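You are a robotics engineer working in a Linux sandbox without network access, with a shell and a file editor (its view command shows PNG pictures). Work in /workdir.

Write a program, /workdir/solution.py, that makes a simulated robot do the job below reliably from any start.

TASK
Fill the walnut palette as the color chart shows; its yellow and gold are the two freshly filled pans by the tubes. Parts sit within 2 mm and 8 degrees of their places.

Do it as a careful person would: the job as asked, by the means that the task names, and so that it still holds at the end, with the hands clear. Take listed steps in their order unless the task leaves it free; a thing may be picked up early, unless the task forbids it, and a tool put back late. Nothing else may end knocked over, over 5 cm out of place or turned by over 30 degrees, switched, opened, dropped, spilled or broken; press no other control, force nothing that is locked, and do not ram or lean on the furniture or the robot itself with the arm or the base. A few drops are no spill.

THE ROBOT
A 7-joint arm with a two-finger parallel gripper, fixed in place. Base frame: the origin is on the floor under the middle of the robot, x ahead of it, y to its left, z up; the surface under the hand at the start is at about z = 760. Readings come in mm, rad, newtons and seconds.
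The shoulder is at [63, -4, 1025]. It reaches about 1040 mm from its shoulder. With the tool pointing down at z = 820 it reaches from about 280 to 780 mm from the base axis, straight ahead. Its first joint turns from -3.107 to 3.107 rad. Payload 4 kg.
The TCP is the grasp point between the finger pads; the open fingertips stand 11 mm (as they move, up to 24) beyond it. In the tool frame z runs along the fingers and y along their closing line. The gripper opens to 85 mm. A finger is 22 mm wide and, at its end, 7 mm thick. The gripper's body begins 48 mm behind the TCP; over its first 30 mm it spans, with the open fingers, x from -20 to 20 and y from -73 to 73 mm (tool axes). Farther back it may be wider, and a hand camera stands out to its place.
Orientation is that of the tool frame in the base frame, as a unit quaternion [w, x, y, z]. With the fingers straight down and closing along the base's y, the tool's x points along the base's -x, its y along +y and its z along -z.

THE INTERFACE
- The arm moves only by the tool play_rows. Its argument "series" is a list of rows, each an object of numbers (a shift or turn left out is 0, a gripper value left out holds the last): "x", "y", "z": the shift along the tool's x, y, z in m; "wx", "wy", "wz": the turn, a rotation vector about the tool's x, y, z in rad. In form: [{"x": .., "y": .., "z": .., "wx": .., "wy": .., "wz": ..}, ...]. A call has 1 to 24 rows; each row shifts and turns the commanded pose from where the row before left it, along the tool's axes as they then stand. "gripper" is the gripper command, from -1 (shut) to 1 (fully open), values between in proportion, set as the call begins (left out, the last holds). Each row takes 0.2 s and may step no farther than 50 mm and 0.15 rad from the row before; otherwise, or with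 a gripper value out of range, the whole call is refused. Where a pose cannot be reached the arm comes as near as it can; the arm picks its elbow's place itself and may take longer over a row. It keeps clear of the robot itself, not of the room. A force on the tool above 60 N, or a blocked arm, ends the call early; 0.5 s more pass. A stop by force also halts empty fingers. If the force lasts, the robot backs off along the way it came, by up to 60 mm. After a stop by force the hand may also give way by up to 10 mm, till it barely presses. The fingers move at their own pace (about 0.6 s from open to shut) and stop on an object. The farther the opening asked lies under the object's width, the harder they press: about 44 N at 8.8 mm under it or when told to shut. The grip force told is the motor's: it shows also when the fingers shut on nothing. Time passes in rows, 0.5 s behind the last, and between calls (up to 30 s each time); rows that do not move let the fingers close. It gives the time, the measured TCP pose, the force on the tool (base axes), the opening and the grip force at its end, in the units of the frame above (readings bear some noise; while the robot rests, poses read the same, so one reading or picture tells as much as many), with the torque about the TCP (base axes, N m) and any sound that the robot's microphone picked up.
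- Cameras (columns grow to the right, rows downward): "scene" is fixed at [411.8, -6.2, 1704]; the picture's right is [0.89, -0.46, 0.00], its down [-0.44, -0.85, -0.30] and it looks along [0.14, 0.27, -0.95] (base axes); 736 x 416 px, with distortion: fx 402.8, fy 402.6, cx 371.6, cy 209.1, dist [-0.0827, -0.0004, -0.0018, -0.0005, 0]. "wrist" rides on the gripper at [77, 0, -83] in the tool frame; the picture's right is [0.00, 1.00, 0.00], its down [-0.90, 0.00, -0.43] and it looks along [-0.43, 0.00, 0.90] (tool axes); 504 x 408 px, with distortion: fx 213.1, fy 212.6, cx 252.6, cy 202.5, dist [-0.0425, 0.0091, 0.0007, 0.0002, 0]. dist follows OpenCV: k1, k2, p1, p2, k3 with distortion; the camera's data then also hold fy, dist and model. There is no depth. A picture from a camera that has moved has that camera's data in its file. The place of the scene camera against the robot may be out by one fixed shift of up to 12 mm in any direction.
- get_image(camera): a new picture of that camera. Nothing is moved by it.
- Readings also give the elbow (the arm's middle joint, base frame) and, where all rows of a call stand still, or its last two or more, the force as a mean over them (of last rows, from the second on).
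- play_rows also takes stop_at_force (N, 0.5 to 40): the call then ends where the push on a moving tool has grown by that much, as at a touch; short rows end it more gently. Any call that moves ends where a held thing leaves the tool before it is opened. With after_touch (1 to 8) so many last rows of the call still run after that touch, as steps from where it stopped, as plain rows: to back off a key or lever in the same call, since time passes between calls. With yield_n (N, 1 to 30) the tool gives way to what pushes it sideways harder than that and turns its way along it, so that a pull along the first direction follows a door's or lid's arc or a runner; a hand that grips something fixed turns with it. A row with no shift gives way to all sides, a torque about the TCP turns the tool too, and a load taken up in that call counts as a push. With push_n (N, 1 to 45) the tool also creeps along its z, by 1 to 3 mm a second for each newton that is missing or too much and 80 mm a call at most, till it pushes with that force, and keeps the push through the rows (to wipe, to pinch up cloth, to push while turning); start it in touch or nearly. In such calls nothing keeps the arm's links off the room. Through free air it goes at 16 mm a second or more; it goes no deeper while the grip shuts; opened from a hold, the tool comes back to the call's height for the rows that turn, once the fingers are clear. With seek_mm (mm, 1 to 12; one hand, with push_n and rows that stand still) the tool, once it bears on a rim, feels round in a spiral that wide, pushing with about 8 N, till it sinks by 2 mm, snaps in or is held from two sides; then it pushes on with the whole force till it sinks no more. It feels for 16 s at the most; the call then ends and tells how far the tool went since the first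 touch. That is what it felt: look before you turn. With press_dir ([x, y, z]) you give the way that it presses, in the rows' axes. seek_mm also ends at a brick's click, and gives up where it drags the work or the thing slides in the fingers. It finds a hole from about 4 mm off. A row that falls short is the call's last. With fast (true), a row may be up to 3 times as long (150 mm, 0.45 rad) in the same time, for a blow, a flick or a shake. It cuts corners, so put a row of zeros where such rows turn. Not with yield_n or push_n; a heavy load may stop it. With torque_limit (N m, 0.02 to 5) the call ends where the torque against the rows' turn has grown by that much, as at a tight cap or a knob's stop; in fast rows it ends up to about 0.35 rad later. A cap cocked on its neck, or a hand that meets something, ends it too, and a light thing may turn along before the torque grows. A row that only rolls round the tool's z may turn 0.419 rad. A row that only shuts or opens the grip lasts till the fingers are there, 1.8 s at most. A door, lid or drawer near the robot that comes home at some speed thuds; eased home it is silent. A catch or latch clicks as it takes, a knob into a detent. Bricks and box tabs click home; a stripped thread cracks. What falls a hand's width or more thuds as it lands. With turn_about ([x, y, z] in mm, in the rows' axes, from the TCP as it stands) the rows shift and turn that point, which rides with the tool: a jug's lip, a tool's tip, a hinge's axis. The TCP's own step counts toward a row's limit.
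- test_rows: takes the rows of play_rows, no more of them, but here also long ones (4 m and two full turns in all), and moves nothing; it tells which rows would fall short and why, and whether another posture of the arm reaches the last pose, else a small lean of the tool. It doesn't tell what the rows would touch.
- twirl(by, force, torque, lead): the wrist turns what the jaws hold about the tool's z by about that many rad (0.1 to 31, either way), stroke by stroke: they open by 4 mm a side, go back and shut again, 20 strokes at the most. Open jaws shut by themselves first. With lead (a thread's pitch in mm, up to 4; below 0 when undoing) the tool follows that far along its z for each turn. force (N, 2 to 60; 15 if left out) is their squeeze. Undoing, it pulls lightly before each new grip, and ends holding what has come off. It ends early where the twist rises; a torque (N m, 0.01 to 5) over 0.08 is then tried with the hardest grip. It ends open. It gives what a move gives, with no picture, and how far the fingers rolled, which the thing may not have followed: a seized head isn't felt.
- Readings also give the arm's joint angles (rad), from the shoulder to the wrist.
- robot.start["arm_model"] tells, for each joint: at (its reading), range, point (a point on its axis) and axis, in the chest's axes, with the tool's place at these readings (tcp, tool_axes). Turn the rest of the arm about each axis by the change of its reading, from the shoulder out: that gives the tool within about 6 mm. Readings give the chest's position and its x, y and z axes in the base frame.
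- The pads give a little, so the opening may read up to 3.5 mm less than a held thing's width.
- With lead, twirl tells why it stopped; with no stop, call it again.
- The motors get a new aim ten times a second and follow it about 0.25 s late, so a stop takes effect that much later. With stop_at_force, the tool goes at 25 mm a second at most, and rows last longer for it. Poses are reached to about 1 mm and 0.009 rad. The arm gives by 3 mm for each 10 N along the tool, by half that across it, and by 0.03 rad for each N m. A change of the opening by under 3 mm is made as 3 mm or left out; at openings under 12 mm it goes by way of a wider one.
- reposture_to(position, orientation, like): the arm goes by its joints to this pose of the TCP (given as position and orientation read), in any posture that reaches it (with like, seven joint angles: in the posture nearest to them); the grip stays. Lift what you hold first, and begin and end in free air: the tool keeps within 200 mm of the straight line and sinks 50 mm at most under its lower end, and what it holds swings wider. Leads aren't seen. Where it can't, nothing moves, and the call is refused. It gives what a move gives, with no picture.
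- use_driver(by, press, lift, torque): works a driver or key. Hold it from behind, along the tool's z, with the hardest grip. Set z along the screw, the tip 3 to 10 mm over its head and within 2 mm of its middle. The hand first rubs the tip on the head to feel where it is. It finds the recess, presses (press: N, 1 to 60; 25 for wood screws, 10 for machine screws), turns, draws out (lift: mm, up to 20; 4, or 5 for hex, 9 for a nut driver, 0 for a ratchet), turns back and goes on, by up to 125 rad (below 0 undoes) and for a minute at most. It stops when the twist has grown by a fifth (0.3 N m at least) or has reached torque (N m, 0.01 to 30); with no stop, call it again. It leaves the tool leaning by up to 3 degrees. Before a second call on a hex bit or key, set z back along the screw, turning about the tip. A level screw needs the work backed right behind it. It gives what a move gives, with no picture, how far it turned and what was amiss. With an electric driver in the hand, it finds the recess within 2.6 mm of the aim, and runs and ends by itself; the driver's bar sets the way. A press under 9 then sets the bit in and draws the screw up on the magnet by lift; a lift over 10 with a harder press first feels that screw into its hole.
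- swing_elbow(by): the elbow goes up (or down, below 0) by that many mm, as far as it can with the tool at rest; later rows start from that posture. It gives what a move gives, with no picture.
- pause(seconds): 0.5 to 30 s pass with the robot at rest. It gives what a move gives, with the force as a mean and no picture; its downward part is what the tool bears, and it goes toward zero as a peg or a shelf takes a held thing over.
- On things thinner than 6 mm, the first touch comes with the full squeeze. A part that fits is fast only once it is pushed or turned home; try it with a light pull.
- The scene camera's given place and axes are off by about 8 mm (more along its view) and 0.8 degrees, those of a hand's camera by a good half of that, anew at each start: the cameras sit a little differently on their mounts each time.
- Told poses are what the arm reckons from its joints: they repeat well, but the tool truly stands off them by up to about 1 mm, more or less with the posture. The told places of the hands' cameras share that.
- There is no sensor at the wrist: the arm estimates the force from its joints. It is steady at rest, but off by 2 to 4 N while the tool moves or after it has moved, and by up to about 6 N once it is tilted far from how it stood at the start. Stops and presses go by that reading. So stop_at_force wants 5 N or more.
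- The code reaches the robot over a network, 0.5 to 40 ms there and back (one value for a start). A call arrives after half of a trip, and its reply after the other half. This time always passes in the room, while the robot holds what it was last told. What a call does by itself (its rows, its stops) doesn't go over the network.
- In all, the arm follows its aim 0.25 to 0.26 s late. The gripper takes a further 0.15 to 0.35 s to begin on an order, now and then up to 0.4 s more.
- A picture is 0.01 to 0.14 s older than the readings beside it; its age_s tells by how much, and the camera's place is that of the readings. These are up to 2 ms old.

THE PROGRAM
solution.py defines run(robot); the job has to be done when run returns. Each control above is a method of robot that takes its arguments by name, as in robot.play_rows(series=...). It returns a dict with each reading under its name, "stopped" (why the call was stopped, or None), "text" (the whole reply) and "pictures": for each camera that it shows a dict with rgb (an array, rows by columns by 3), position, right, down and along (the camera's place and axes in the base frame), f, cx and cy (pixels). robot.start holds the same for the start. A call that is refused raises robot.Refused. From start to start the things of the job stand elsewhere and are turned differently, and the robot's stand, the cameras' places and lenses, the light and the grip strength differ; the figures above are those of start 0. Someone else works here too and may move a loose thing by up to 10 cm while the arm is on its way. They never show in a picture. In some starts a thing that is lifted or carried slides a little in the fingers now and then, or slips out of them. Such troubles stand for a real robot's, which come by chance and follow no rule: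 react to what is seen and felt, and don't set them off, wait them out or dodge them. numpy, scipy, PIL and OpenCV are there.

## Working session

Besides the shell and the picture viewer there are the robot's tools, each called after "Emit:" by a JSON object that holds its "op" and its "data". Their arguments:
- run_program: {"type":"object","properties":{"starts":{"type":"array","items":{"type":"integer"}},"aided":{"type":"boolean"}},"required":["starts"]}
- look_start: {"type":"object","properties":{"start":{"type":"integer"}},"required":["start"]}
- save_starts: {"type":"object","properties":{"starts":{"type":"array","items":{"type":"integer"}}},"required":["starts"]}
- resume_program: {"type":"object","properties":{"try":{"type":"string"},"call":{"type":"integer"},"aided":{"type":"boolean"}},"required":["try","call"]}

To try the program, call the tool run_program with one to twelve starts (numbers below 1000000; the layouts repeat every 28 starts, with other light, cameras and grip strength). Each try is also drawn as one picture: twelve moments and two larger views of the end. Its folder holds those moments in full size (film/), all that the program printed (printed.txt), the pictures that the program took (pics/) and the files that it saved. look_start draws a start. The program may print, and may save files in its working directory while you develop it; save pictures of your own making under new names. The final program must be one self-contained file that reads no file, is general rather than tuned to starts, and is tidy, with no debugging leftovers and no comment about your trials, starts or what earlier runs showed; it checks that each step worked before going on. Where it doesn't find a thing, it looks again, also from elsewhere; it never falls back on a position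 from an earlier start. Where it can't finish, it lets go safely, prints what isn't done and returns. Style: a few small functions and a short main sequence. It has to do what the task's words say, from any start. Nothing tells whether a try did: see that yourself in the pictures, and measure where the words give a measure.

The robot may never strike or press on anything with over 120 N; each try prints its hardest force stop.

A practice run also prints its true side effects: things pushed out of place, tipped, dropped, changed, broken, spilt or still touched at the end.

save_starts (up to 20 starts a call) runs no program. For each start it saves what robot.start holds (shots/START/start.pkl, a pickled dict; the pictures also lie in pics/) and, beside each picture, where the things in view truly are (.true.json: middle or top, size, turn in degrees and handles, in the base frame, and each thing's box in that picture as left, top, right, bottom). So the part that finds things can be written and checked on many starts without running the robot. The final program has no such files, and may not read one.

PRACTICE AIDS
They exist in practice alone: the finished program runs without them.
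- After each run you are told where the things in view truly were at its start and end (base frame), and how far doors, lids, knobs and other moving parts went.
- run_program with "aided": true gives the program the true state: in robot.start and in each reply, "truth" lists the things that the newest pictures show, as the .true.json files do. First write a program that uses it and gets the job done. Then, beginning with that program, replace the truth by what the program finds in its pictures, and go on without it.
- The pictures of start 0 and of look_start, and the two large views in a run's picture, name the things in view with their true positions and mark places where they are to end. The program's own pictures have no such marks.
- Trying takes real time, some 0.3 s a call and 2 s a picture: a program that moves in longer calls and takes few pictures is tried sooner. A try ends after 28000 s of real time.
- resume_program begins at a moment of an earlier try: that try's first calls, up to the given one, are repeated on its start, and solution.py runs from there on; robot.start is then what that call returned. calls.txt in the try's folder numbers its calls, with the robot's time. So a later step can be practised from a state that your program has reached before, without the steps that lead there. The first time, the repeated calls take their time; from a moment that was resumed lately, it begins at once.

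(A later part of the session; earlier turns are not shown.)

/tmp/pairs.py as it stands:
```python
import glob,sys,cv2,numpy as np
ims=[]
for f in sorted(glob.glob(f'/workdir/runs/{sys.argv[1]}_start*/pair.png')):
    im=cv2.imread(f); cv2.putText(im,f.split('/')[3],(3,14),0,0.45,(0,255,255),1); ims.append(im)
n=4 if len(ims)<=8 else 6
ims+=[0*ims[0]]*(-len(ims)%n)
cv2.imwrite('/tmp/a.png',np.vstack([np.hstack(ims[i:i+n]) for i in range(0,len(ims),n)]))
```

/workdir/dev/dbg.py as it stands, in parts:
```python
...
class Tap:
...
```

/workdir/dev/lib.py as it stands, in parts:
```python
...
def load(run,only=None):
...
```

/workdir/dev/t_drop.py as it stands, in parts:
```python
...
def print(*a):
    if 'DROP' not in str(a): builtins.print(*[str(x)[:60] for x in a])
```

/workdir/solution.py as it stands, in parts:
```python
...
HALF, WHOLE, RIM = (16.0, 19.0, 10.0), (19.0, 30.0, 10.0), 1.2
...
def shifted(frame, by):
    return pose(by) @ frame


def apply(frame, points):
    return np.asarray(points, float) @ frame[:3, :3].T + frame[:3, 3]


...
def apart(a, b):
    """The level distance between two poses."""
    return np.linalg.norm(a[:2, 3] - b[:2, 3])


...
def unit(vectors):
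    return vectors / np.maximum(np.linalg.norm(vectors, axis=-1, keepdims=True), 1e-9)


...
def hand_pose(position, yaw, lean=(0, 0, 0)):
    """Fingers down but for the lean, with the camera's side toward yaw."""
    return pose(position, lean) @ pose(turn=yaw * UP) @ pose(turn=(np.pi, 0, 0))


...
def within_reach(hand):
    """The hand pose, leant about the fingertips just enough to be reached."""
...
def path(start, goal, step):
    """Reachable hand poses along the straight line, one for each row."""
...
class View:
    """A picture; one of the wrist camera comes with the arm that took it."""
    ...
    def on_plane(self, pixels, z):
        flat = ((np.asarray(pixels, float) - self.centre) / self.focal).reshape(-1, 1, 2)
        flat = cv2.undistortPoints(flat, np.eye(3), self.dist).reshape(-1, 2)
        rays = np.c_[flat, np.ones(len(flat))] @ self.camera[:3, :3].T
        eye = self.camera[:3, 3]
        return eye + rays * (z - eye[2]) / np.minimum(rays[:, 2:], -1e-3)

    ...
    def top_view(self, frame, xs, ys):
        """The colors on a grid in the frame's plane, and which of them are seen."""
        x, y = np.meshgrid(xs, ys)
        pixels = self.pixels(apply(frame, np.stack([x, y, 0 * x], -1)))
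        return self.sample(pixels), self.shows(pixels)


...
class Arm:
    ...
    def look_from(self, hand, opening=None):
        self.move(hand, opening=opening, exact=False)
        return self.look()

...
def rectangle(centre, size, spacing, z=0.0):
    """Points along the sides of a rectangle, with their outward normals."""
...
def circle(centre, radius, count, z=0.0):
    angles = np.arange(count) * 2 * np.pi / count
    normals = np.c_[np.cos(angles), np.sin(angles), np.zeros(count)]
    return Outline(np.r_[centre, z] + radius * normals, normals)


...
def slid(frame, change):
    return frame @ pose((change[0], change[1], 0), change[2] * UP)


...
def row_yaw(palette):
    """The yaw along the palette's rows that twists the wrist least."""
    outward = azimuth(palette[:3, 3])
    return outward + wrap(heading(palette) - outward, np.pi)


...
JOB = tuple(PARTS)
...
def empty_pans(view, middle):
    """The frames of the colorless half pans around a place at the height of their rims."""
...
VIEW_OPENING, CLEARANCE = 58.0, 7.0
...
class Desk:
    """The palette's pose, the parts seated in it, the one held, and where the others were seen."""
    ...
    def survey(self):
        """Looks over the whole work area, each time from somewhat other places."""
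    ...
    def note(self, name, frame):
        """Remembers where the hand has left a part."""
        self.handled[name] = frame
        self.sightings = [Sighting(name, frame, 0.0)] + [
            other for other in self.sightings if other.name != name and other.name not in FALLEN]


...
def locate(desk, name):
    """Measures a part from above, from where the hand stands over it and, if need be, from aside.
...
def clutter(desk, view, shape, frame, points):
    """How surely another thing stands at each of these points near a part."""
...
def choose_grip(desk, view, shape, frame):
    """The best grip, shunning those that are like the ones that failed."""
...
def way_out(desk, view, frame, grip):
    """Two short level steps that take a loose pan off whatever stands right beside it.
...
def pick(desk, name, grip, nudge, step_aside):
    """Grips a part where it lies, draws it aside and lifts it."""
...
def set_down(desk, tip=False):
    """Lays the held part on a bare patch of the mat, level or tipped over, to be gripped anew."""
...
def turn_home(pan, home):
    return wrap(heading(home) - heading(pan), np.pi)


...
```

View /tmp/a.png

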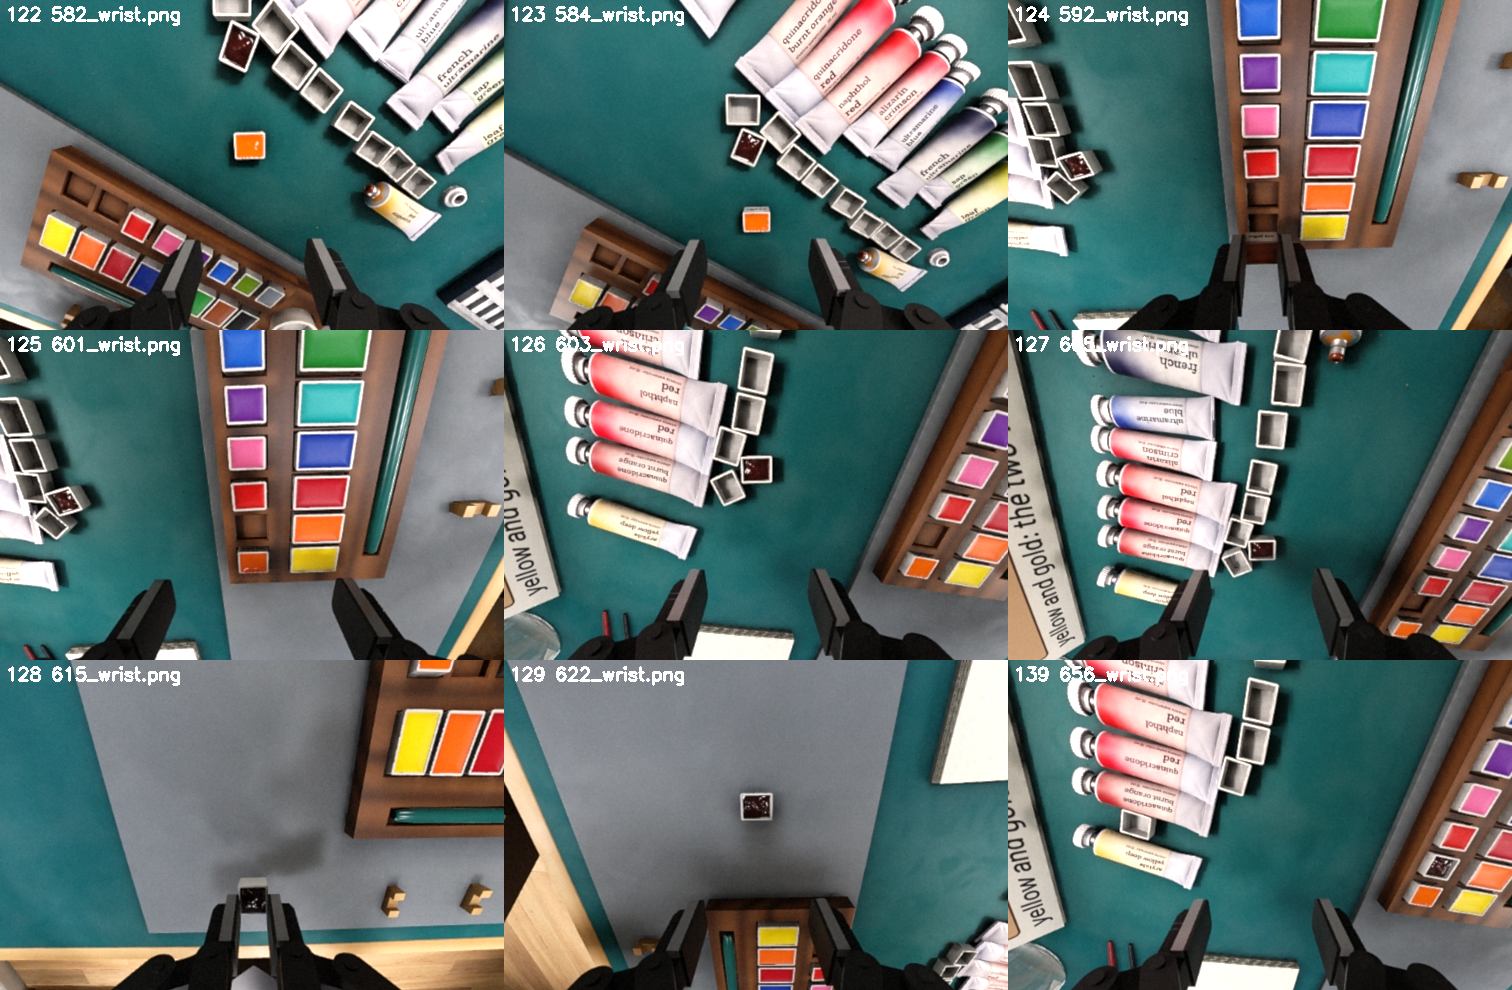

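```bash
cd /workdir; cat dev/t_peek2.py | head -60; for r in runs/05[1-9]_* runs/06[123]_*; do echo "== $r"; head -c 900 $r/printed.txt; done
```

```text
def find(view, f, reach=6, turn=60):
    white = whiteness(view.rgb); o = PARTS['gold'].outline
    for g, angles in ((np.arange(-reach, reach + .1, 0.75), np.arange(-turn, turn + 1, 4)), (np.arange(-0.8, 0.81, 0.1), np.arange(-3, 3.1, 0.5))):
        best = (-1e9,)
        xy = np.stack([*np.meshgrid(g, g), np.zeros((len(g), len(g)))], -1).reshape(-1, 1, 3)
        for a in angles:
            r = pose(turn=np.radians(a) * UP)
            pix = [view.pixels(apply(f, xy + apply(r, o.points + k * o.normals))) for k in (0, 1.8, -1.8)]
            rim, outer, inner = (view.sample(p, white) for p in pix)
            s = (rim - 0.5 * outer - 0.2 * inner).mean(axis=1)
            if s.max() > best[0]: best = (s.max(), a, xy[s.argmax(), 0])
        f = slid(f, (best[2][0], best[2][1], np.radians(best[1])))
    return f
def run(robot):
    arm = Arm.__new__(Arm); arm.robot, arm.reading = robot, robot.start; arm.aim = arm.hand
    arm.mount = np.eye(4)
    arm.mount = inverse(arm.hand) @ told_camera(robot.get_image(camera='wrist')['pictures']['wrist'])
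    home = arm.hand; back = -home[:3, 0] * (1, 1, 0); side = -home[:3, 1] * (1, 1, 0)
    G = pose(home[:3, 3] - 7 * back + 4.3 * UP, (np.arctan2(back[1], back[0]) - np.pi / 2) * UP)
    side = G[:3, 0]
    v = arm.look()
    F = [find(v, slid(G, (x, y, np.radians(t))), 8, 8) for x, y, t in ((11.3, -19, 111.4), (-13.8, -16, 70.5))]
    def at(b, u, s=0): return shifted(home, b * back + u * UP + s * side)
    ims = []
    def check(tag):
        v = arm.look(); out = []
        for f in F:
            d = inverse(f) @ find(v, f); out.append(f'{np.degrees(heading(d)):.0f}deg {np.linalg.norm(d[:2, 3]):.1f}mm')
        print(tag, ((arm.hand[:3, 3] - home[:3, 3]) @ G[:3, :3]).round(1), round(arm.opening, 1), *out)
        g = np.arange(-32, 32, 0.2); im = np.clip(v.top_view(G, g, -g - 8)[0], 0, 255).astype(np.uint8)[..., ::-1].copy()
        cv2.putText(im, tag, (3, 14), 0, 0.5, (0, 255, 255), 1); ims.append(im)
    check('start')
    plan(arm, at, check)
    ims += [0 * ims[0]] * (-len(ims) % 4)
    cv2.imwrite('steps.png', np.vstack([np.hstack(ims[i:i + 4]) for i in range(0, len(ims), 4)]))
== runs/051_start6015
The palette is filled.
== runs/052_start6015
[518.3 389.1 767. ] 56.9 16.1 [-0.8, -1.2, 2.7] -0.07]
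gripper_width: 16.1
gripper_force: 20.6
joint angles: [0.613, 0.955, -0.187, 1.204, 0.183, 1.004, 0.171]
elbow: [342.9, 192.2, 1269.0]
joints allow a turn about the tool's z of: [3.84, -3.316]
chest position: [-0.1, -0.0, 1024.7]
chest axes: [[1.0, 0.0, 0.0], [0.0, 1.0, 0.0], [0.0, 0.0, 1.0]]
== runs/053_start6015
ref []
wait [ 0. -0. -0.] | Traceback (most recent call last):
  File "<frozen runpy>", line 203, in _run_module_as_main
  File "<frozen runpy>", line 88, in _run_code
  File "solution.py", line 1517, in run
    if not check(tag): print('JUMP'); break
           ~~~~~^^^^^
  File "solution.py", line 1513, in check
    return max(d) < 4
           ~~~^^^
ValueError: max() iterable argument is empty
== runs/054_start6015
ref 0.0 1.1 0.7 1.0 | wait 0.0 0.1 0.1 1.0 | go8,0.3 -7.7 0.6 1.6 0.6 | JUMP
== runs/055_start6015
ref [ 0. -0. -0.] [-1. -1.  3.] 1.1 0.7 1.0
go0.3,0.3 [ 0. -0. -0.] [-1. -1.  3.] 0.1 0.1 1.0
go0.6,0.6 [-0.7 -0.4 -0.9] [-0. -1.  2.] 1.6 1.6 0.4
go1,1 [-0.9  0.7 -1.5] [-0. -0.  4.] 0.7 0.4 0.5
go1.5,1.5 [-1.7 -0.4 -0.2] [-0. -2.  3.] 0.8 1.8 0.5
go2,2 [-1.8  0.5 -2.6] [-1. -1.  3.] 0.8 1.4 0.4
go3,2 [-2.7 -0.6 -2.2] [-0. -1.  3.] 0.8 1.3 0.5
go5,2 [-5.2  0.1 -1.6] [-1. -0.  3.] 1.8 0.2 0.5
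go5,12 [ -5.4   0.3 -12.8] [-0.  0.  1.] 0.5 0.1 0.5
== runs/056_start6015
open [ 0. -0. -0.] 0deg 1mm (170) 3deg 1mm (155)
up [  0.9   0.4 -15. ] 0deg 1mm (161) 0deg 1mm (150)
down [-0.6 -0.1  0.6] 0deg 1mm (167) 3deg 1mm (140)
shut [-0.7 -0.1  0.5] 0deg 1mm (170) 3deg 1mm (147)
open [-0.7 -0.1  0.5] 0deg 1mm (162) 3deg 1mm (141)
up [  0.2  -0.  -14.7] 0deg 1mm (169) 3deg 1mm (148)
down [-0.1  0.9  0.5] 0deg 1mm (170) 3deg 1mm (159)
shut [0.  0.9 0.1] 0deg 1mm (161) 3deg 1mm (139)
open [0.  0.9 0.1] 0deg 1mm (156) 3deg 1mm (135)
up [  0.3   0.3 -15.3] 0deg 1mm (165) 3deg 1mm (147)
down [ 0.4 -0.4  0.2] 3deg 1mm (166) 3deg 1mm (147)
shut [ 0.3 -0.3 -0. ] 0deg 1mm (163) 3deg 1mm (145)
away [-15.5  -0.8 -14.9] 3deg 1mm (177) 3deg 1mm (157)
== runs/057_start6015
away [-14.7  -0.3 -14.6] -57deg 9mm (178) -3deg 2mm (182)
near 6 [-5.4  0.   0.1] -60deg 9mm (180) -3deg 2mm (179)
away [-15.3  -0.1 -15. ] -60deg 9mm (168) -3deg 2mm (175)
near 4 [-4.2  0.8  0.1] -60deg 8mm (164) -3deg 2mm (166)
away [-15.6  -0.9 -14.7] -57deg 9mm (179) -3deg 2mm (177)
near 3 [-3.7  0.2 -0.2] -60deg 9mm (176) -3deg 2mm (173)
away [-14.    0.  -15.3] -57deg 9mm (173) -3deg 2mm (177)
near 2 [-2.5 -0.2  0.2] -57deg 8mm (162) -3deg 2mm (161)
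away [-14.7   0.4 -14.8] -60deg 9mm (170) -3deg 2mm (179)
near 1 [-1.4 -0.   0.2] -57deg 9mm (178) 3deg 2mm (160)
away [-14.5   0.4 -14.9] -57deg 9mm (184) 51deg 5mm (122)
near 0.5 [-0.2 -0.3 -0.1] -57deg 9mm (162) 42deg 8mm (103)
away [-14.9  -0.  -15.1] -60deg 8mm (179) 48deg 5mm (122)
near 0 [-0.2 -0.2  0.2] -57deg 9mm (162) 51deg 7mm (106)
away [-14.9   0.3 -15. ] -60deg 8mm (180) 45deg 6mm (121)
near 0 [-0.3  0.3 -0.2] -60deg 9mm (== runs/058_start6015
shut -1 [ 0.4 -1.  -0. ] 0deg 1mm (157) 3deg 1mm (146)
away [ -3.   -0.8 -15.1] 0deg 1mm (169) 3deg 1mm (154)
== runs/059_start6015
shut -2 [ 0.6 -2.  -0. ] 0deg 1mm (155) 3deg 2mm (143)
away [ -3.2  -1.8 -15.8] 0deg 1mm (171) 3deg 1mm (148)
near -2 [ 0.2 -1.5 -0.1] 0deg 1mm (153) 3deg 2mm (148)
away [ -3.4  -2.2 -15.6] 0deg 1mm (173) 3deg 1mm (153)
near -2.5 [ 0.2 -1.9 -0.1] 0deg 1mm (156) 3deg 2mm (148)
away [ -2.6  -1.8 -16.5] 0deg 1mm (164) 3deg 1mm (148)
near -3 [-0.3 -2.5  0.1] 0deg 1mm (158) 3deg 2mm (153)
away [ -3.3  -2.8 -16. ] 0deg 1mm (180) 3deg 2mm (161)
near -3.5 [ 0.2 -3.5  0.2] 0deg 1mm (145) 3deg 2mm (147)
away [ -3.3  -3.7 -15.9] 0deg 1mm (172) 3deg 2mm (153)
near -4 [-0.  -3.6 -0.8] 0deg 1mm (167) 3deg 2mm (163)
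away [ -2.6  -3.5 -16.5] 0deg 1mm (167) 3deg 2mm (158)
near -4.5 [-0.  -4.6 -0.5] 0deg 1mm (168) 3deg 2mm (159)
away [ -3.2  -4.7 -16.6] 0deg 1mm (179) 3deg 2mm (158)
== runs/061_start7002
start [0. 0. 0.] 23.2 -0deg 0.1mm 0deg 0.0mm
nudge [2.8 0.2 0.4] 23.2 0deg 0.4mm 0deg 0.3mm
shut [2.6 0.1 0.6] 16.0 -0deg 0.5mm -0deg 0.3mm
wait [2.7 0.1 0.6] 16.0 0deg 0.5mm 0deg 0.4mm
aside [2.8 3.6 0.9] 16.0 -0deg 0.2mm 0deg 0.3mm
up [ 2.9  3.4 16.3] 16.0 0deg 0.4mm -0deg 0.4mm
== runs/062_start7002
start [0. 0. 0.] 16.4 0deg 0.0mm -0deg 0.1mm
[586.5, 319.1, 789.8] [0.3, -1.3, 0.0] 24.1
aside [0.6 3.2 0. ] 16.4 -35deg 5.2mm -0deg 0.2mm
up [ 0.8  3.2 15.3] 16.4 -63deg 8.7mm 0deg 0.9mm
== runs/063_start7002
start [0. 0. 0.] 16.4 0deg 0.0mm 0deg 0.0mm
wait [0. 0. 0.] 16.4 -0deg 0.0mm 0deg 0.1mm
back 0.4 [0. 0. 0.] 16.4 -0deg 0.0mm 0deg 0.0mm
back 0.8 [0.2 1.5 0.1] 16.4 0deg 0.1mm 0deg 0.1mm
back 1.2 [-0.6  0.6  0.2] 16.4 0deg 0.1mm 0deg 0.2mm
back 1.6 [-0.1  2.1  0.1] 16.4 0deg 0.3mm 0deg 0.3mm
back 2.2 [-0.   2.   0.1] 16.4 0deg 0.3mm 0deg 0.5mm
back 3.0 [0.4 3.  0.2] 16.4 -0deg 0.5mm 0deg 0.5mm
up [ 0.   2.9 15.6] 16.4 0deg 0.1mm -0deg 0.2mm
```

```bash
cd /workdir; cat > dev/t_room.py <<'E'


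def make_room(desk, view, wet):
    def blocked(pan, shift):
        swept = apply(pan, rectangle((0, 0), np.add(HALF[:2], 1), 1).points) + np.linspace(0, shift, 8)[:, None]
        return clutter(desk, view, "gold", pan, swept).sum()

    moved = False
    for pan in empty_pans(view, wet):
        if 8 < apart(pan, wet) < 26:
            shift = min(circle((0, 0), 22, 36).points, key=lambda shift: blocked(pan, shift) - apart(shifted(pan, shift), wet) / 5)
            debug("room", round(blocked(pan, shift)), (shift @ wet[:3, :3]).round())
            if blocked(pan, shift) < 12:
                tips = pan[:3, 3] + 1.5 * unit(pan[:3, 3] - wet[:3, 3])
                stroke(desk, within_reach(hand_pose(tips, row_yaw(slid(pan, (0, 0, np.pi / 2))))), shift)
                moved = True
    return moved
def state(view, wet, homes):
    pans = empty_pans(view, wet)
    gaps = np.array([[apart(pan, home) for pan in pans] for home in homes])
    return len(pans), [(round(gaps[k, j]), round(np.degrees(turn_home(pans[j], homes[k])))) for k, j in zip(*linear_sum_assignment(np.sqrt(gaps))) if apart(homes[k], wet) < 35]
def work(desk):
    desk.survey()
    before, shape, wet = locate(desk, 'gold')
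    homes = sorted(empty_pans(before, wet), key=lambda h: apart(h, wet))
    make_room(desk, before, wet)
    desk.note('gold', wet)
    view, shape, frame = locate(desk, 'gold')
    grip = choose_grip(desk, view, shape, frame)
    pick(desk, 'gold', grip, *way_out(desk, view, frame, grip))
    set_down(desk)
    end = desk.arm.look_from(before.hand, VIEW_OPENING)
    print(*[l.split('] ', 1)[1].strip() for l in open('debug.txt') if 'room' in l or 'grip' in l or '!!' in l or 'SOUND' in l], round(apart(wet, frame), 1), state(view, wet, homes), state(end, wet, homes), sep=' | ')
    g = np.arange(-50, 50, 0.5)
    im = np.vstack([v.top_view(wet, g, -g)[0] for v in (before, view, end)])
    cv2.imwrite('pair.png', np.clip(im, 0, 255).astype(np.uint8)[..., ::-1])
    desk.filled = dict.fromkeys(JOB)
_run = run
def run(robot): _run(Tap(robot))
E
cd dev; cat p[0-9]_*.py dbg.py t_room.py > ../solution.py; python3 -c "import ast;ast.parse(open('../solution.py').read())"
cat > /tmp/r11.py <<'E'
exec(open('/tmp/emp.py').read().split('GOLD=')[0])
fs=sorted(glob.glob('/workdir/runs/068_start8423/pics/*_wrist.png'),key=lambda s:int(os.path.basename(s).split('_')[0]))
a,b=view(fs[126]),view(fs[139])
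print(a.on_plane((728-504,488-330),770), b.on_plane((1137-1008,822-660),773))
exec(open('/workdir/dev/t_room.py').read().split('def state')[0])
W=pickle.load(open('/tmp/wet.pkl','rb'))
def stroke(*a): pass
def debug(*a): print(*a,end=' ; ')
for run,nm,vs,p,f in W:
    if nm=='gold' and int(run.split('start')[1])%28 in (2,6,12,14,15,18,23,27):
        v=View.__new__(View); v.__dict__.update(vs[0]); d=Desk(None,p); d.filled={'brush':0}; make_room(d,v,f); print()
E
python3 /tmp/r11.py
```

```text
[[522.97 417.95 770.  ]] [[557.69 471.93 773.  ]]
room 30 [-12.  19.   0.] ; room 0 [21. -7.  0.] ; 
room 28 [-10.  20.   0.] ; room 0 [21. -5.  0.] ; 
room 45 [-12.  19.   0.] ; room 0 [21. -7.  0.] ; 
room 40 [-9. 20.  0.] ; room 0 [21. -6.  0.] ; 
room 33 [-10.  19.   0.] ; room 0 [20. -8.  0.] ; 
room 31 [-12.  18.   0.] ; room 0 [21. -6.  0.] ; 
room 57 [-10.  19.   0.] ; room 0 [20. -8.  0.] ; 
room 58 [ 7. 21.  0.] ; room 0 [21. -7.  0.] ; 
room 47 [ 6. 21.  0.] ; room 0 [21. -6.  0.] ; 
room 53 [-12.  18.   0.] ; room 0 [21. -6.  0.] ; 
room 33 [-14.  17.   0.] ; room 0 [20. -8.  0.] ; 
room 47 [-12.  18.   0.] ; room 0 [21. -6.  0.] ; 
room 50 [ 8. 20.  0.] ; room 0 [20. -8.  0.] ; 
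room 35 [-12.  18.   0.] ; room 0 [21. -6.  0.] ; 
room 54 [-10.  19.   0.] ; room 0 [20. -8.  0.] ; 
room 48 [-12.  18.   0.] ; room 0 [21. -6.  0.] ; 
```

Emit:
{"op": "run_program", "data": {"starts": [7002,7006,7012,7014,7015,7018,8423,7027]}}

```text
start 7002: the program ran to its end; ended at 121 s after 70 calls; force stops 0; side effects: none; picture: runs/069_start7002/film.png
truly, at the start (base frame, mm): arylide yellow deep half pan middle [486.0, 370.0, 765.0], turned 159.0 degrees; quinacridone gold half pan middle [592.0, 324.0, 765.0], turned 57.0 degrees; scarlet half pan middle [686.0, 107.0, 768.0], turned -58.0 degrees; rose half pan middle [364.0, 284.0, 771.0], turned 145.0 degrees; violet half pan middle [733.0, 6.0, 771.0], turned 170.0 degrees; cobalt half pan middle [528.0, -42.0, 771.0], turned 145.0 degrees; olive half pan middle [366.0, 366.0, 771.0], turned 54.0 degrees; slate half pan middle [306.0, 182.0, 771.0], turned -172.0 degrees; lemon whole pan middle [692.0, -50.0, 771.0], turned 90.0 degrees; orange whole pan middle [398.0, 335.0, 771.0], turned 42.0 degrees; crimson whole pan middle [611.0, 31.0, 771.0], turned 48.0 degrees; prussian whole pan middle [310.0, 357.0, 770.0], turned 32.0 degrees; turquoise whole pan middle [564.0, -71.0, 771.0], turned 107.0 degrees; emerald whole pan middle [306.0, 243.0, 771.0], turned 51.0 degrees; chestnut whole pan middle [430.0, 303.0, 771.0], turned 36.0 degrees; black whole pan middle [643.0, 0.0, 771.0], turned 54.0 degrees
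truly, at the end (base frame, mm): arylide yellow deep half pan middle [486.0, 370.0, 765.0], turned 159.0 degrees; quinacridone gold half pan middle [364.0, 237.0, 771.0], turned 135.0 degrees; scarlet half pan middle [686.0, 108.0, 768.0], turned -58.0 degrees; rose half pan middle [364.0, 284.0, 771.0], turned 145.0 degrees; violet half pan middle [733.0, 6.0, 771.0], turned 170.0 degrees; cobalt half pan middle [528.0, -42.0, 771.0], turned 145.0 degrees; olive half pan middle [366.0, 366.0, 771.0], turned 54.0 degrees; slate half pan middle [306.0, 182.0, 771.0], turned -172.0 degrees; lemon whole pan middle [692.0, -50.0, 771.0], turned 90.0 degrees; orange whole pan middle [398.0, 335.0, 771.0], turned 42.0 degrees; crimson whole pan middle [611.0, 31.0, 771.0], turned 48.0 degrees; prussian whole pan middle [310.0, 357.0, 770.0], turned 32.0 degrees; turquoise whole pan middle [564.0, -71.0, 771.0], turned 107.0 degrees; emerald whole pan middle [306.0, 243.0, 771.0], turned 51.0 degrees; chestnut whole pan middle [430.0, 303.0, 771.0], turned 36.0 degrees; black whole pan middle [643.0, 0.0, 771.0], turned 54.0 degrees
room 49 [ 6. 21.  0.] | room 0 [21. -6.  0.] | !! play_rows stopped in row 19: the held thing left the tool; the commanded pose is now the measured one | grip gold 3.1 [-4.   0.  -4.3] True 6 0 | 6.4 | (5, [(0, -3), (21, 0), (1, 0)]) | (4, [(1, -3), (22, 0), (0, 0)])
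The palette is filled.

start 7006: the program ran to its end; ended at 124 s after 72 calls; force stops 0; side effects: none; picture: runs/069_start7006/film.png
truly, at the start (base frame, mm): arylide yellow deep half pan middle [596.0, 66.0, 765.0], turned -36.0 degrees; quinacridone gold half pan middle [598.0, 10.0, 765.0], turned 12.0 degrees; scarlet half pan middle [462.0, -222.0, 771.0], turned -170.0 degrees; rose half pan middle [429.0, 164.0, 771.0], turned 80.0 degrees; violet half pan middle [468.0, -300.0, 771.0], turned -2.0 degrees; cobalt half pan middle [338.0, -210.0, 771.0], turned -2.0 degrees; olive half pan middle [483.0, 236.0, 769.0], turned 143.0 degrees; slate half pan middle [338.0, 110.0, 771.0], turned 2.0 degrees; lemon whole pan middle [379.0, -307.0, 771.0], turned -138.0 degrees; orange whole pan middle [511.0, 174.0, 769.0], turned 24.0 degrees; crimson whole pan middle [404.0, -210.0, 771.0], turned 3.0 degrees; prussian whole pan middle [436.0, 239.0, 769.0], turned 38.0 degrees; turquoise whole pan middle [345.0, -244.0, 771.0], turned 18.0 degrees; emerald whole pan middle [300.0, 159.0, 771.0], turned 96.0 degrees; chestnut whole pan middle [468.0, 110.0, 771.0], turned -9.0 degrees; black whole pan middle [404.0, -255.0, 771.0], turned 9.0 degrees
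truly, at the end (base frame, mm): arylide yellow deep half pan middle [596.0, 66.0, 765.0], turned -36.0 degrees; quinacridone gold half pan middle [386.0, 170.0, 771.0], turned 90.0 degrees; rose half pan middle [429.0, 164.0, 771.0], turned 80.0 degrees; olive half pan middle [483.0, 236.0, 769.0], turned 144.0 degrees; slate half pan middle [338.0, 110.0, 771.0], turned 2.0 degrees; orange whole pan middle [511.0, 174.0, 769.0], turned 24.0 degrees; prussian whole pan middle [436.0, 239.0, 769.0], turned 38.0 degrees; emerald whole pan middle [300.0, 159.0, 771.0], turned 96.0 degrees; chestnut whole pan middle [468.0, 110.0, 771.0], turned -9.0 degrees; buff half pan middle [419.0, 127.0, 771.0], turned 97.0 degrees; pocket brush middle [323.0, -25.0, 777.0], turned 0.0 degrees; quinacridone burnt orange half pan middle [618.0, 46.0, 765.0], turned -56.0 degrees; quinacridone red half pan middle [617.0, -1.0, 765.0], turned -95.0 degrees; arylide yellow deep tube middle [674.0, 63.0, 768.0], turned -105.0 degrees; quinacridone burnt orange tube middle [667.0, 22.0, 768.0], turned -102.0 degrees; naphthol red half pan middle [608.0, -20.0, 765.0], turned -94.0 degrees
room 30 [-10.  19.   0.] | room 0 [20. -8.  0.] | !! play_rows stopped in row 20: the held thing left the tool; the commanded pose is now the measured one | grip gold 3.1 [-4.   0.  -4.3] True 8 0 | 2.2 | (5, [(1, -3), (21, 0), (1, 6)]) | (4, [(1, -3), (22, -3), (1, 3)])
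The palette is filled.

start 7012: the program ran to its end; ended at 128 s after 70 calls; force stops 0; side effects: none; picture: runs/069_start7012/film.png
truly, at the start (base frame, mm): arylide yellow deep half pan middle [564.0, 417.0, 765.0], turned -128.0 degrees; quinacridone gold half pan middle [628.0, 430.0, 765.0], turned 57.0 degrees; scarlet half pan middle [692.0, 182.0, 771.0], turned 46.0 degrees; rose half pan middle [388.0, 395.0, 771.0], turned 42.0 degrees; violet half pan middle [755.0, 119.0, 771.0], turned 43.0 degrees; cobalt half pan middle [584.0, 35.0, 770.0], turned -174.0 degrees; olive half pan middle [402.0, 496.0, 771.0], turned 3.0 degrees; slate half pan middle [349.0, 303.0, 771.0], turned -21.0 degrees; lemon whole pan middle [736.0, 64.0, 771.0], turned -74.0 degrees; orange whole pan middle [433.0, 441.0, 771.0], turned 42.0 degrees; crimson whole pan middle [646.0, 137.0, 771.0], turned 48.0 degrees; prussian whole pan middle [322.0, 429.0, 771.0], turned -6.0 degrees; turquoise whole pan middle [631.0, 59.0, 771.0], turned 37.0 degrees; emerald whole pan middle [342.0, 349.0, 771.0], turned 51.0 degrees; chestnut whole pan middle [465.0, 409.0, 771.0], turned 36.0 degrees; black whole pan middle [678.0, 105.0, 771.0], turned 54.0 degrees
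truly, at the end (base frame, mm): arylide yellow deep half pan middle [564.0, 417.0, 765.0], turned -128.0 degrees; quinacridone gold half pan middle [398.0, 346.0, 774.0], turned 45.0 degrees; scarlet half pan middle [692.0, 182.0, 771.0], turned 46.0 degrees; rose half pan middle [388.0, 395.0, 771.0], turned 42.0 degrees; violet half pan middle [755.0, 119.0, 771.0], turned 43.0 degrees; cobalt half pan middle [584.0, 35.0, 770.0], turned -174.0 degrees; olive half pan middle [402.0, 496.0, 771.0], turned 3.0 degrees; slate half pan middle [349.0, 303.0, 771.0], turned -21.0 degrees; lemon whole pan middle [736.0, 64.0, 771.0], turned -74.0 degrees; orange whole pan middle [433.0, 441.0, 771.0], turned 42.0 degrees; crimson whole pan middle [646.0, 137.0, 771.0], turned 48.0 degrees; turquoise whole pan middle [631.0, 59.0, 771.0], turned 37.0 degrees; emerald whole pan middle [342.0, 349.0, 771.0], turned 51.0 degrees; chestnut whole pan middle [465.0, 409.0, 771.0], turned 36.0 degrees; black whole pan middle [678.0, 105.0, 771.0], turned 54.0 degrees; buff half pan middle [429.0, 380.0, 771.0], turned 176.0 degrees
room 35 [-12.  18.   0.] | room 0 [21. -6.  0.] | grip Fallen(pan=(16.0, 19.0, 10.0), posture='side') 1.6 [ 0. -0. -7.] False 13 0 | 12.7 | (4, [(8, -3), (19, 0), (1, 3)]) | (5, [(8, -3), (19, 3), (1, 3)])
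The palette is filled.

start 7014: the program ran to its end; ended at 121 s after 70 calls; force stops 0; side effects: none; picture: runs/069_start7014/film.png
truly, at the start (base frame, mm): arylide yellow deep half pan middle [415.0, 596.0, 765.0], turned 27.0 degrees; quinacridone gold half pan middle [522.0, 536.0, 765.0], turned 57.0 degrees; scarlet half pan middle [585.0, 288.0, 771.0], turned 46.0 degrees; rose half pan middle [282.0, 501.0, 771.0], turned 42.0 degrees; violet half pan middle [669.0, 260.0, 768.0], turned 141.0 degrees; cobalt half pan middle [494.0, 197.0, 771.0], turned 43.0 degrees; olive half pan middle [296.0, 578.0, 771.0], turned 54.0 degrees; slate half pan middle [254.0, 422.0, 771.0], turned -42.0 degrees; lemon whole pan middle [628.0, 190.0, 771.0], turned -16.0 degrees; orange whole pan middle [372.0, 564.0, 769.0], turned -93.0 degrees; crimson whole pan middle [540.0, 243.0, 771.0], turned 48.0 degrees; prussian whole pan middle [198.0, 536.0, 769.0], turned -151.0 degrees; turquoise whole pan middle [486.0, 141.0, 771.0], turned -84.0 degrees; emerald whole pan middle [206.0, 461.0, 771.0], turned -4.0 degrees; chestnut whole pan middle [382.0, 516.0, 771.0], turned -130.0 degrees; black whole pan middle [572.0, 211.0, 771.0], turned 54.0 degrees
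truly, at the end (base frame, mm): arylide yellow deep half pan middle [415.0, 596.0, 765.0], turned 27.0 degrees; quinacridone gold half pan middle [324.0, 515.0, 771.0], turned 135.0 degrees; scarlet half pan middle [585.0, 289.0, 771.0], turned 46.0 degrees; rose half pan middle [282.0, 501.0, 771.0], turned 42.0 degrees; violet half pan middle [669.0, 261.0, 768.0], turned 142.0 degrees; cobalt half pan middle [494.0, 197.0, 771.0], turned 43.0 degrees; olive half pan middle [296.0, 578.0, 771.0], turned 54.0 degrees; slate half pan middle [254.0, 422.0, 771.0], turned -42.0 degrees; lemon whole pan middle [628.0, 190.0, 771.0], turned -16.0 degrees; orange whole pan middle [372.0, 564.0, 769.0], turned -93.0 degrees; crimson whole pan middle [540.0, 243.0, 771.0], turned 48.0 degrees; prussian whole pan middle [198.0, 535.0, 768.0], turned -149.0 degrees; turquoise whole pan middle [486.0, 141.0, 771.0], turned -84.0 degrees; emerald whole pan middle [206.0, 461.0, 771.0], turned -4.0 degrees; chestnut whole pan middle [382.0, 516.0, 771.0], turned -130.0 degrees; black whole pan middle [572.0, 211.0, 771.0], turned 54.0 degrees
room 35 [-9. 20.  0.] | room 0 [21. -6.  0.] | grip gold 3.1 [ 0.   0.  -4.3] True 2 0 | 14.6 | (5, [(1, 0), (20, -3), (1, 0)]) | (5, [(1, 0), (20, -6), (1, 0)])
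The palette is filled.

start 7015: the program ran to its end; ended at 126 s after 71 calls; force stops 0; side effects: none; picture: runs/069_start7015/film.png
truly, at the start (base frame, mm): arylide yellow deep half pan middle [564.0, -39.0, 765.0], turned -144.0 degrees; quinacridone gold half pan middle [598.0, -90.0, 765.0], turned 12.0 degrees; scarlet half pan middle [468.0, -310.0, 771.0], turned 1.0 degrees; rose half pan middle [404.0, 55.0, 771.0], turned -3.0 degrees; violet half pan middle [455.0, -434.0, 769.0], turned -85.0 degrees; cobalt half pan middle [349.0, -275.0, 771.0], turned -170.0 degrees; olive half pan middle [497.0, 118.0, 771.0], turned -108.0 degrees; slate half pan middle [338.0, 10.0, 771.0], turned 2.0 degrees; lemon whole pan middle [368.0, -437.0, 769.0], turned 22.0 degrees; orange whole pan middle [468.0, 55.0, 771.0], turned -3.0 degrees; crimson whole pan middle [384.0, -316.0, 771.0], turned -23.0 degrees; prussian whole pan middle [406.0, 125.0, 771.0], turned 66.0 degrees; turquoise whole pan middle [302.0, -398.0, 771.0], turned -56.0 degrees; emerald whole pan middle [308.0, 74.0, 771.0], turned -4.0 degrees; chestnut whole pan middle [506.0, 11.0, 770.0], turned 161.0 degrees; black whole pan middle [404.0, -355.0, 771.0], turned 9.0 degrees
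truly, at the end (base frame, mm): arylide yellow deep half pan middle [564.0, -39.0, 765.0], turned -144.0 degrees; quinacridone gold half pan middle [447.0, 13.0, 771.0], turned 1.0 degrees; scarlet half pan middle [468.0, -310.0, 771.0], turned 1.0 degrees; rose half pan middle [404.0, 55.0, 771.0], turned -3.0 degrees; violet half pan middle [455.0, -434.0, 769.0], turned -85.0 degrees; cobalt half pan middle [349.0, -275.0, 771.0], turned -170.0 degrees; olive half pan middle [497.0, 118.0, 771.0], turned -108.0 degrees; slate half pan middle [338.0, 10.0, 771.0], turned 2.0 degrees; lemon whole pan middle [368.0, -437.0, 769.0], turned 22.0 degrees; orange whole pan middle [468.0, 55.0, 771.0], turned -3.0 degrees; crimson whole pan middle [384.0, -316.0, 771.0], turned -23.0 degrees; prussian whole pan middle [406.0, 125.0, 771.0], turned 66.0 degrees; turquoise whole pan middle [302.0, -398.0, 771.0], turned -56.0 degrees; emerald whole pan middle [308.0, 74.0, 771.0], turned -4.0 degrees; chestnut whole pan middle [506.0, 11.0, 770.0], turned 161.0 degrees; black whole pan middle [404.0, -355.0, 771.0], turned 9.0 degrees
room 44 [-11.  19.   0.] | room 0 [20. -8.  0.] | !! play_rows stopped in row 20: the held thing left the tool; the commanded pose is now the measured one | grip gold 4.7 [ 0.   0.  -4.3] False 13 0 | 0.4 | (5, [(2, -3), (19, -6), (1, 6)]) | (4, [(2, -3), (19, -6), (1, 6)])
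The palette is filled.

start 7018: the program ran to its end; ended at 126 s after 73 calls; force stops 0; side effects: none; picture: runs/069_start7018/film.png
truly, at the start (base frame, mm): arylide yellow deep half pan middle [552.0, -59.0, 765.0], turned 128.0 degrees; quinacridone gold half pan middle [598.0, -140.0, 765.0], turned 12.0 degrees; scarlet half pan middle [495.0, -369.0, 771.0], turned 128.0 degrees; rose half pan middle [384.0, -5.0, 771.0], turned -50.0 degrees; violet half pan middle [470.0, -465.0, 771.0], turned 98.0 degrees; cobalt half pan middle [281.0, -378.0, 768.0], turned -70.0 degrees; olive half pan middle [495.0, 53.0, 771.0], turned -80.0 degrees; slate half pan middle [285.0, -28.0, 769.0], turned -179.0 degrees; lemon whole pan middle [376.0, -447.0, 771.0], turned -108.0 degrees; orange whole pan middle [468.0, 5.0, 771.0], turned -3.0 degrees; crimson whole pan middle [419.0, -364.0, 771.0], turned -101.0 degrees; prussian whole pan middle [442.0, 90.0, 769.0], turned -31.0 degrees; turquoise whole pan middle [338.0, -405.0, 771.0], turned -8.0 degrees; emerald whole pan middle [338.0, 5.0, 771.0], turned 6.0 degrees; chestnut whole pan middle [468.0, -40.0, 771.0], turned -9.0 degrees; black whole pan middle [404.0, -405.0, 771.0], turned 9.0 degrees
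truly, at the end (base frame, mm): arylide yellow deep half pan middle [552.0, -59.0, 765.0], turned 128.0 degrees; quinacridone gold half pan middle [418.0, 23.0, 771.0], turned 90.0 degrees; scarlet half pan middle [495.0, -369.0, 771.0], turned 128.0 degrees; rose half pan middle [384.0, -5.0, 771.0], turned -50.0 degrees; violet half pan middle [470.0, -465.0, 771.0], turned 98.0 degrees; cobalt half pan middle [281.0, -378.0, 768.0], turned -70.0 degrees; olive half pan middle [495.0, 53.0, 771.0], turned -80.0 degrees; slate half pan middle [285.0, -28.0, 769.0], turned -180.0 degrees; lemon whole pan middle [376.0, -447.0, 771.0], turned -108.0 degrees; orange whole pan middle [468.0, 5.0, 771.0], turned -3.0 degrees; crimson whole pan middle [419.0, -364.0, 771.0], turned -101.0 degrees; prussian whole pan middle [442.0, 90.0, 769.0], turned -31.0 degrees; turquoise whole pan middle [338.0, -405.0, 771.0], turned -8.0 degrees; emerald whole pan middle [338.0, 5.0, 771.0], turned 6.0 degrees; chestnut whole pan middle [468.0, -40.0, 771.0], turned -9.0 degrees; black whole pan middle [404.0, -405.0, 771.0], turned 9.0 degrees
room 24 [-10.  19.   0.] | room 0 [20. -8.  0.] | !! play_rows stopped in row 19: the held thing left the tool; the commanded pose is now the measured one | grip gold 3.1 [-0.  -0.  -4.3] True 2 0 | 53.7 | (2, [(3, 3), (21, 3)]) | (4, [(4, 3), (21, 3), (5, -6)])
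The palette is filled.

start 8423: the program ran to its end; ended at 102 s after 59 calls; force stops 0; side effects: none; picture: runs/069_start8423/film.png
truly, at the start (base frame, mm): arylide yellow deep half pan middle [518.0, 342.0, 765.0], turned -8.0 degrees; quinacridone gold half pan middle [522.0, 394.0, 765.0], turned 57.0 degrees; scarlet half pan middle [609.0, 161.0, 771.0], turned 0.0 degrees; rose half pan middle [282.0, 360.0, 771.0], turned 42.0 degrees; violet half pan middle [649.0, 83.0, 771.0], turned 43.0 degrees; cobalt half pan middle [471.0, 78.0, 771.0], turned -123.0 degrees; olive half pan middle [316.0, 468.0, 770.0], turned -72.0 degrees; slate half pan middle [233.0, 234.0, 768.0], turned -76.0 degrees; lemon whole pan middle [614.0, 21.0, 771.0], turned 81.0 degrees; orange whole pan middle [310.0, 402.0, 771.0], turned 151.0 degrees; crimson whole pan middle [540.0, 102.0, 771.0], turned 48.0 degrees; prussian whole pan middle [250.0, 392.0, 771.0], turned 38.0 degrees; turquoise whole pan middle [541.0, 19.0, 771.0], turned -94.0 degrees; emerald whole pan middle [194.0, 308.0, 771.0], turned -58.0 degrees; chestnut whole pan middle [359.0, 373.0, 771.0], turned 36.0 degrees; black whole pan middle [572.0, 70.0, 771.0], turned 54.0 degrees
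truly, at the end (base frame, mm): arylide yellow deep half pan middle [518.0, 342.0, 765.0], turned -8.0 degrees; quinacridone gold half pan middle [523.0, 393.0, 765.0], turned 60.0 degrees; scarlet half pan middle [609.0, 161.0, 771.0], turned 0.0 degrees; violet half pan middle [649.0, 83.0, 771.0], turned 43.0 degrees; cobalt half pan middle [471.0, 78.0, 771.0], turned -123.0 degrees; olive half pan middle [316.0, 468.0, 770.0], turned -72.0 degrees; slate half pan middle [233.0, 234.0, 768.0], turned -76.0 degrees; lemon whole pan middle [614.0, 21.0, 771.0], turned 81.0 degrees; orange whole pan middle [310.0, 402.0, 771.0], turned 151.0 degrees; crimson whole pan middle [540.0, 102.0, 771.0], turned 48.0 degrees; prussian whole pan middle [250.0, 392.0, 771.0], turned 38.0 degrees; turquoise whole pan middle [541.0, 19.0, 771.0], turned -94.0 degrees; chestnut whole pan middle [359.0, 373.0, 771.0], turned 36.0 degrees; black whole pan middle [572.0, 70.0, 771.0], turned 54.0 degrees; mint half pan middle [617.0, 115.0, 771.0], turned 50.0 degrees; porcelain well dish middle [441.0, 31.0, 773.0], turned -50.0 degrees
Stopped: the fingers met something on their way down
Not done: yellow, gold, scarlet, rose, violet, cobalt, olive, slate, lemon, orange, crimson, prussian, turquoise, emerald, chestnut, black, buff, mint, brush, dish

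start 7027: the program ran to its end; ended at 128 s after 72 calls; force stops 0; side effects: pan naphthol tipped; pan naphthol was pushed out of place; picture: runs/069_start7027/film.png
truly, at the start (base frame, mm): arylide yellow deep half pan middle [451.0, 391.0, 765.0], turned -137.0 degrees; quinacridone gold half pan middle [451.0, 465.0, 765.0], turned 57.0 degrees; scarlet half pan middle [515.0, 218.0, 771.0], turned 46.0 degrees; rose half pan middle [241.0, 453.0, 771.0], turned -95.0 degrees; violet half pan middle [578.0, 154.0, 771.0], turned 43.0 degrees; cobalt half pan middle [429.0, 148.0, 771.0], turned -11.0 degrees; olive half pan middle [225.0, 508.0, 771.0], turned 54.0 degrees; slate half pan middle [147.0, 321.0, 768.0], turned -68.0 degrees; lemon whole pan middle [554.0, 117.0, 771.0], turned -111.0 degrees; orange whole pan middle [274.0, 511.0, 769.0], turned 138.0 degrees; crimson whole pan middle [470.0, 173.0, 771.0], turned 48.0 degrees; prussian whole pan middle [196.0, 487.0, 771.0], turned 123.0 degrees; turquoise whole pan middle [429.0, 58.0, 771.0], turned 79.0 degrees; emerald whole pan middle [176.0, 405.0, 771.0], turned 56.0 degrees; chestnut whole pan middle [301.0, 450.0, 771.0], turned -142.0 degrees; black whole pan middle [501.0, 141.0, 771.0], turned 54.0 degrees
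truly, at the end (base frame, mm): arylide yellow deep half pan middle [451.0, 391.0, 765.0], turned -137.0 degrees; quinacridone gold half pan middle [209.0, 445.0, 771.0], turned 45.0 degrees; scarlet half pan middle [515.0, 218.0, 771.0], turned 46.0 degrees; rose half pan middle [241.0, 453.0, 771.0], turned -95.0 degrees; violet half pan middle [578.0, 154.0, 771.0], turned 43.0 degrees; cobalt half pan middle [429.0, 148.0, 771.0], turned -11.0 degrees; olive half pan middle [225.0, 508.0, 771.0], turned 54.0 degrees; slate half pan middle [147.0, 321.0, 768.0], turned -68.0 degrees; lemon whole pan middle [554.0, 117.0, 771.0], turned -111.0 degrees; orange whole pan middle [274.0, 511.0, 769.0], turned 138.0 degrees; crimson whole pan middle [470.0, 173.0, 771.0], turned 48.0 degrees; prussian whole pan middle [196.0, 487.0, 771.0], turned 123.0 degrees; turquoise whole pan middle [429.0, 58.0, 771.0], turned 79.0 degrees; emerald whole pan middle [176.0, 405.0, 771.0], turned 56.0 degrees; chestnut whole pan middle [301.0, 450.0, 771.0], turned -142.0 degrees; black whole pan middle [501.0, 141.0, 771.0], turned 54.0 degrees
room 47 [-12.  18.   0.] | room 0 [21. -6.  0.] | grip gold 4.7 [-7.   0.  -4.3] False 26 0 | 5.1 | (4, [(1, 0), (18, 3), (1, 3)]) | (3, [(5, -3), (18, 3)])
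The palette is filled.
```

```bash
cd /workdir; cp final_v3.py solution.py; sed -i 's/^n=4 if.*/n=int(sys.argv[2]) if len(sys.argv)>2 else 4/' /tmp/pairs.py; python3 /tmp/pairs.py 069 7
```

```text
(no output)
```

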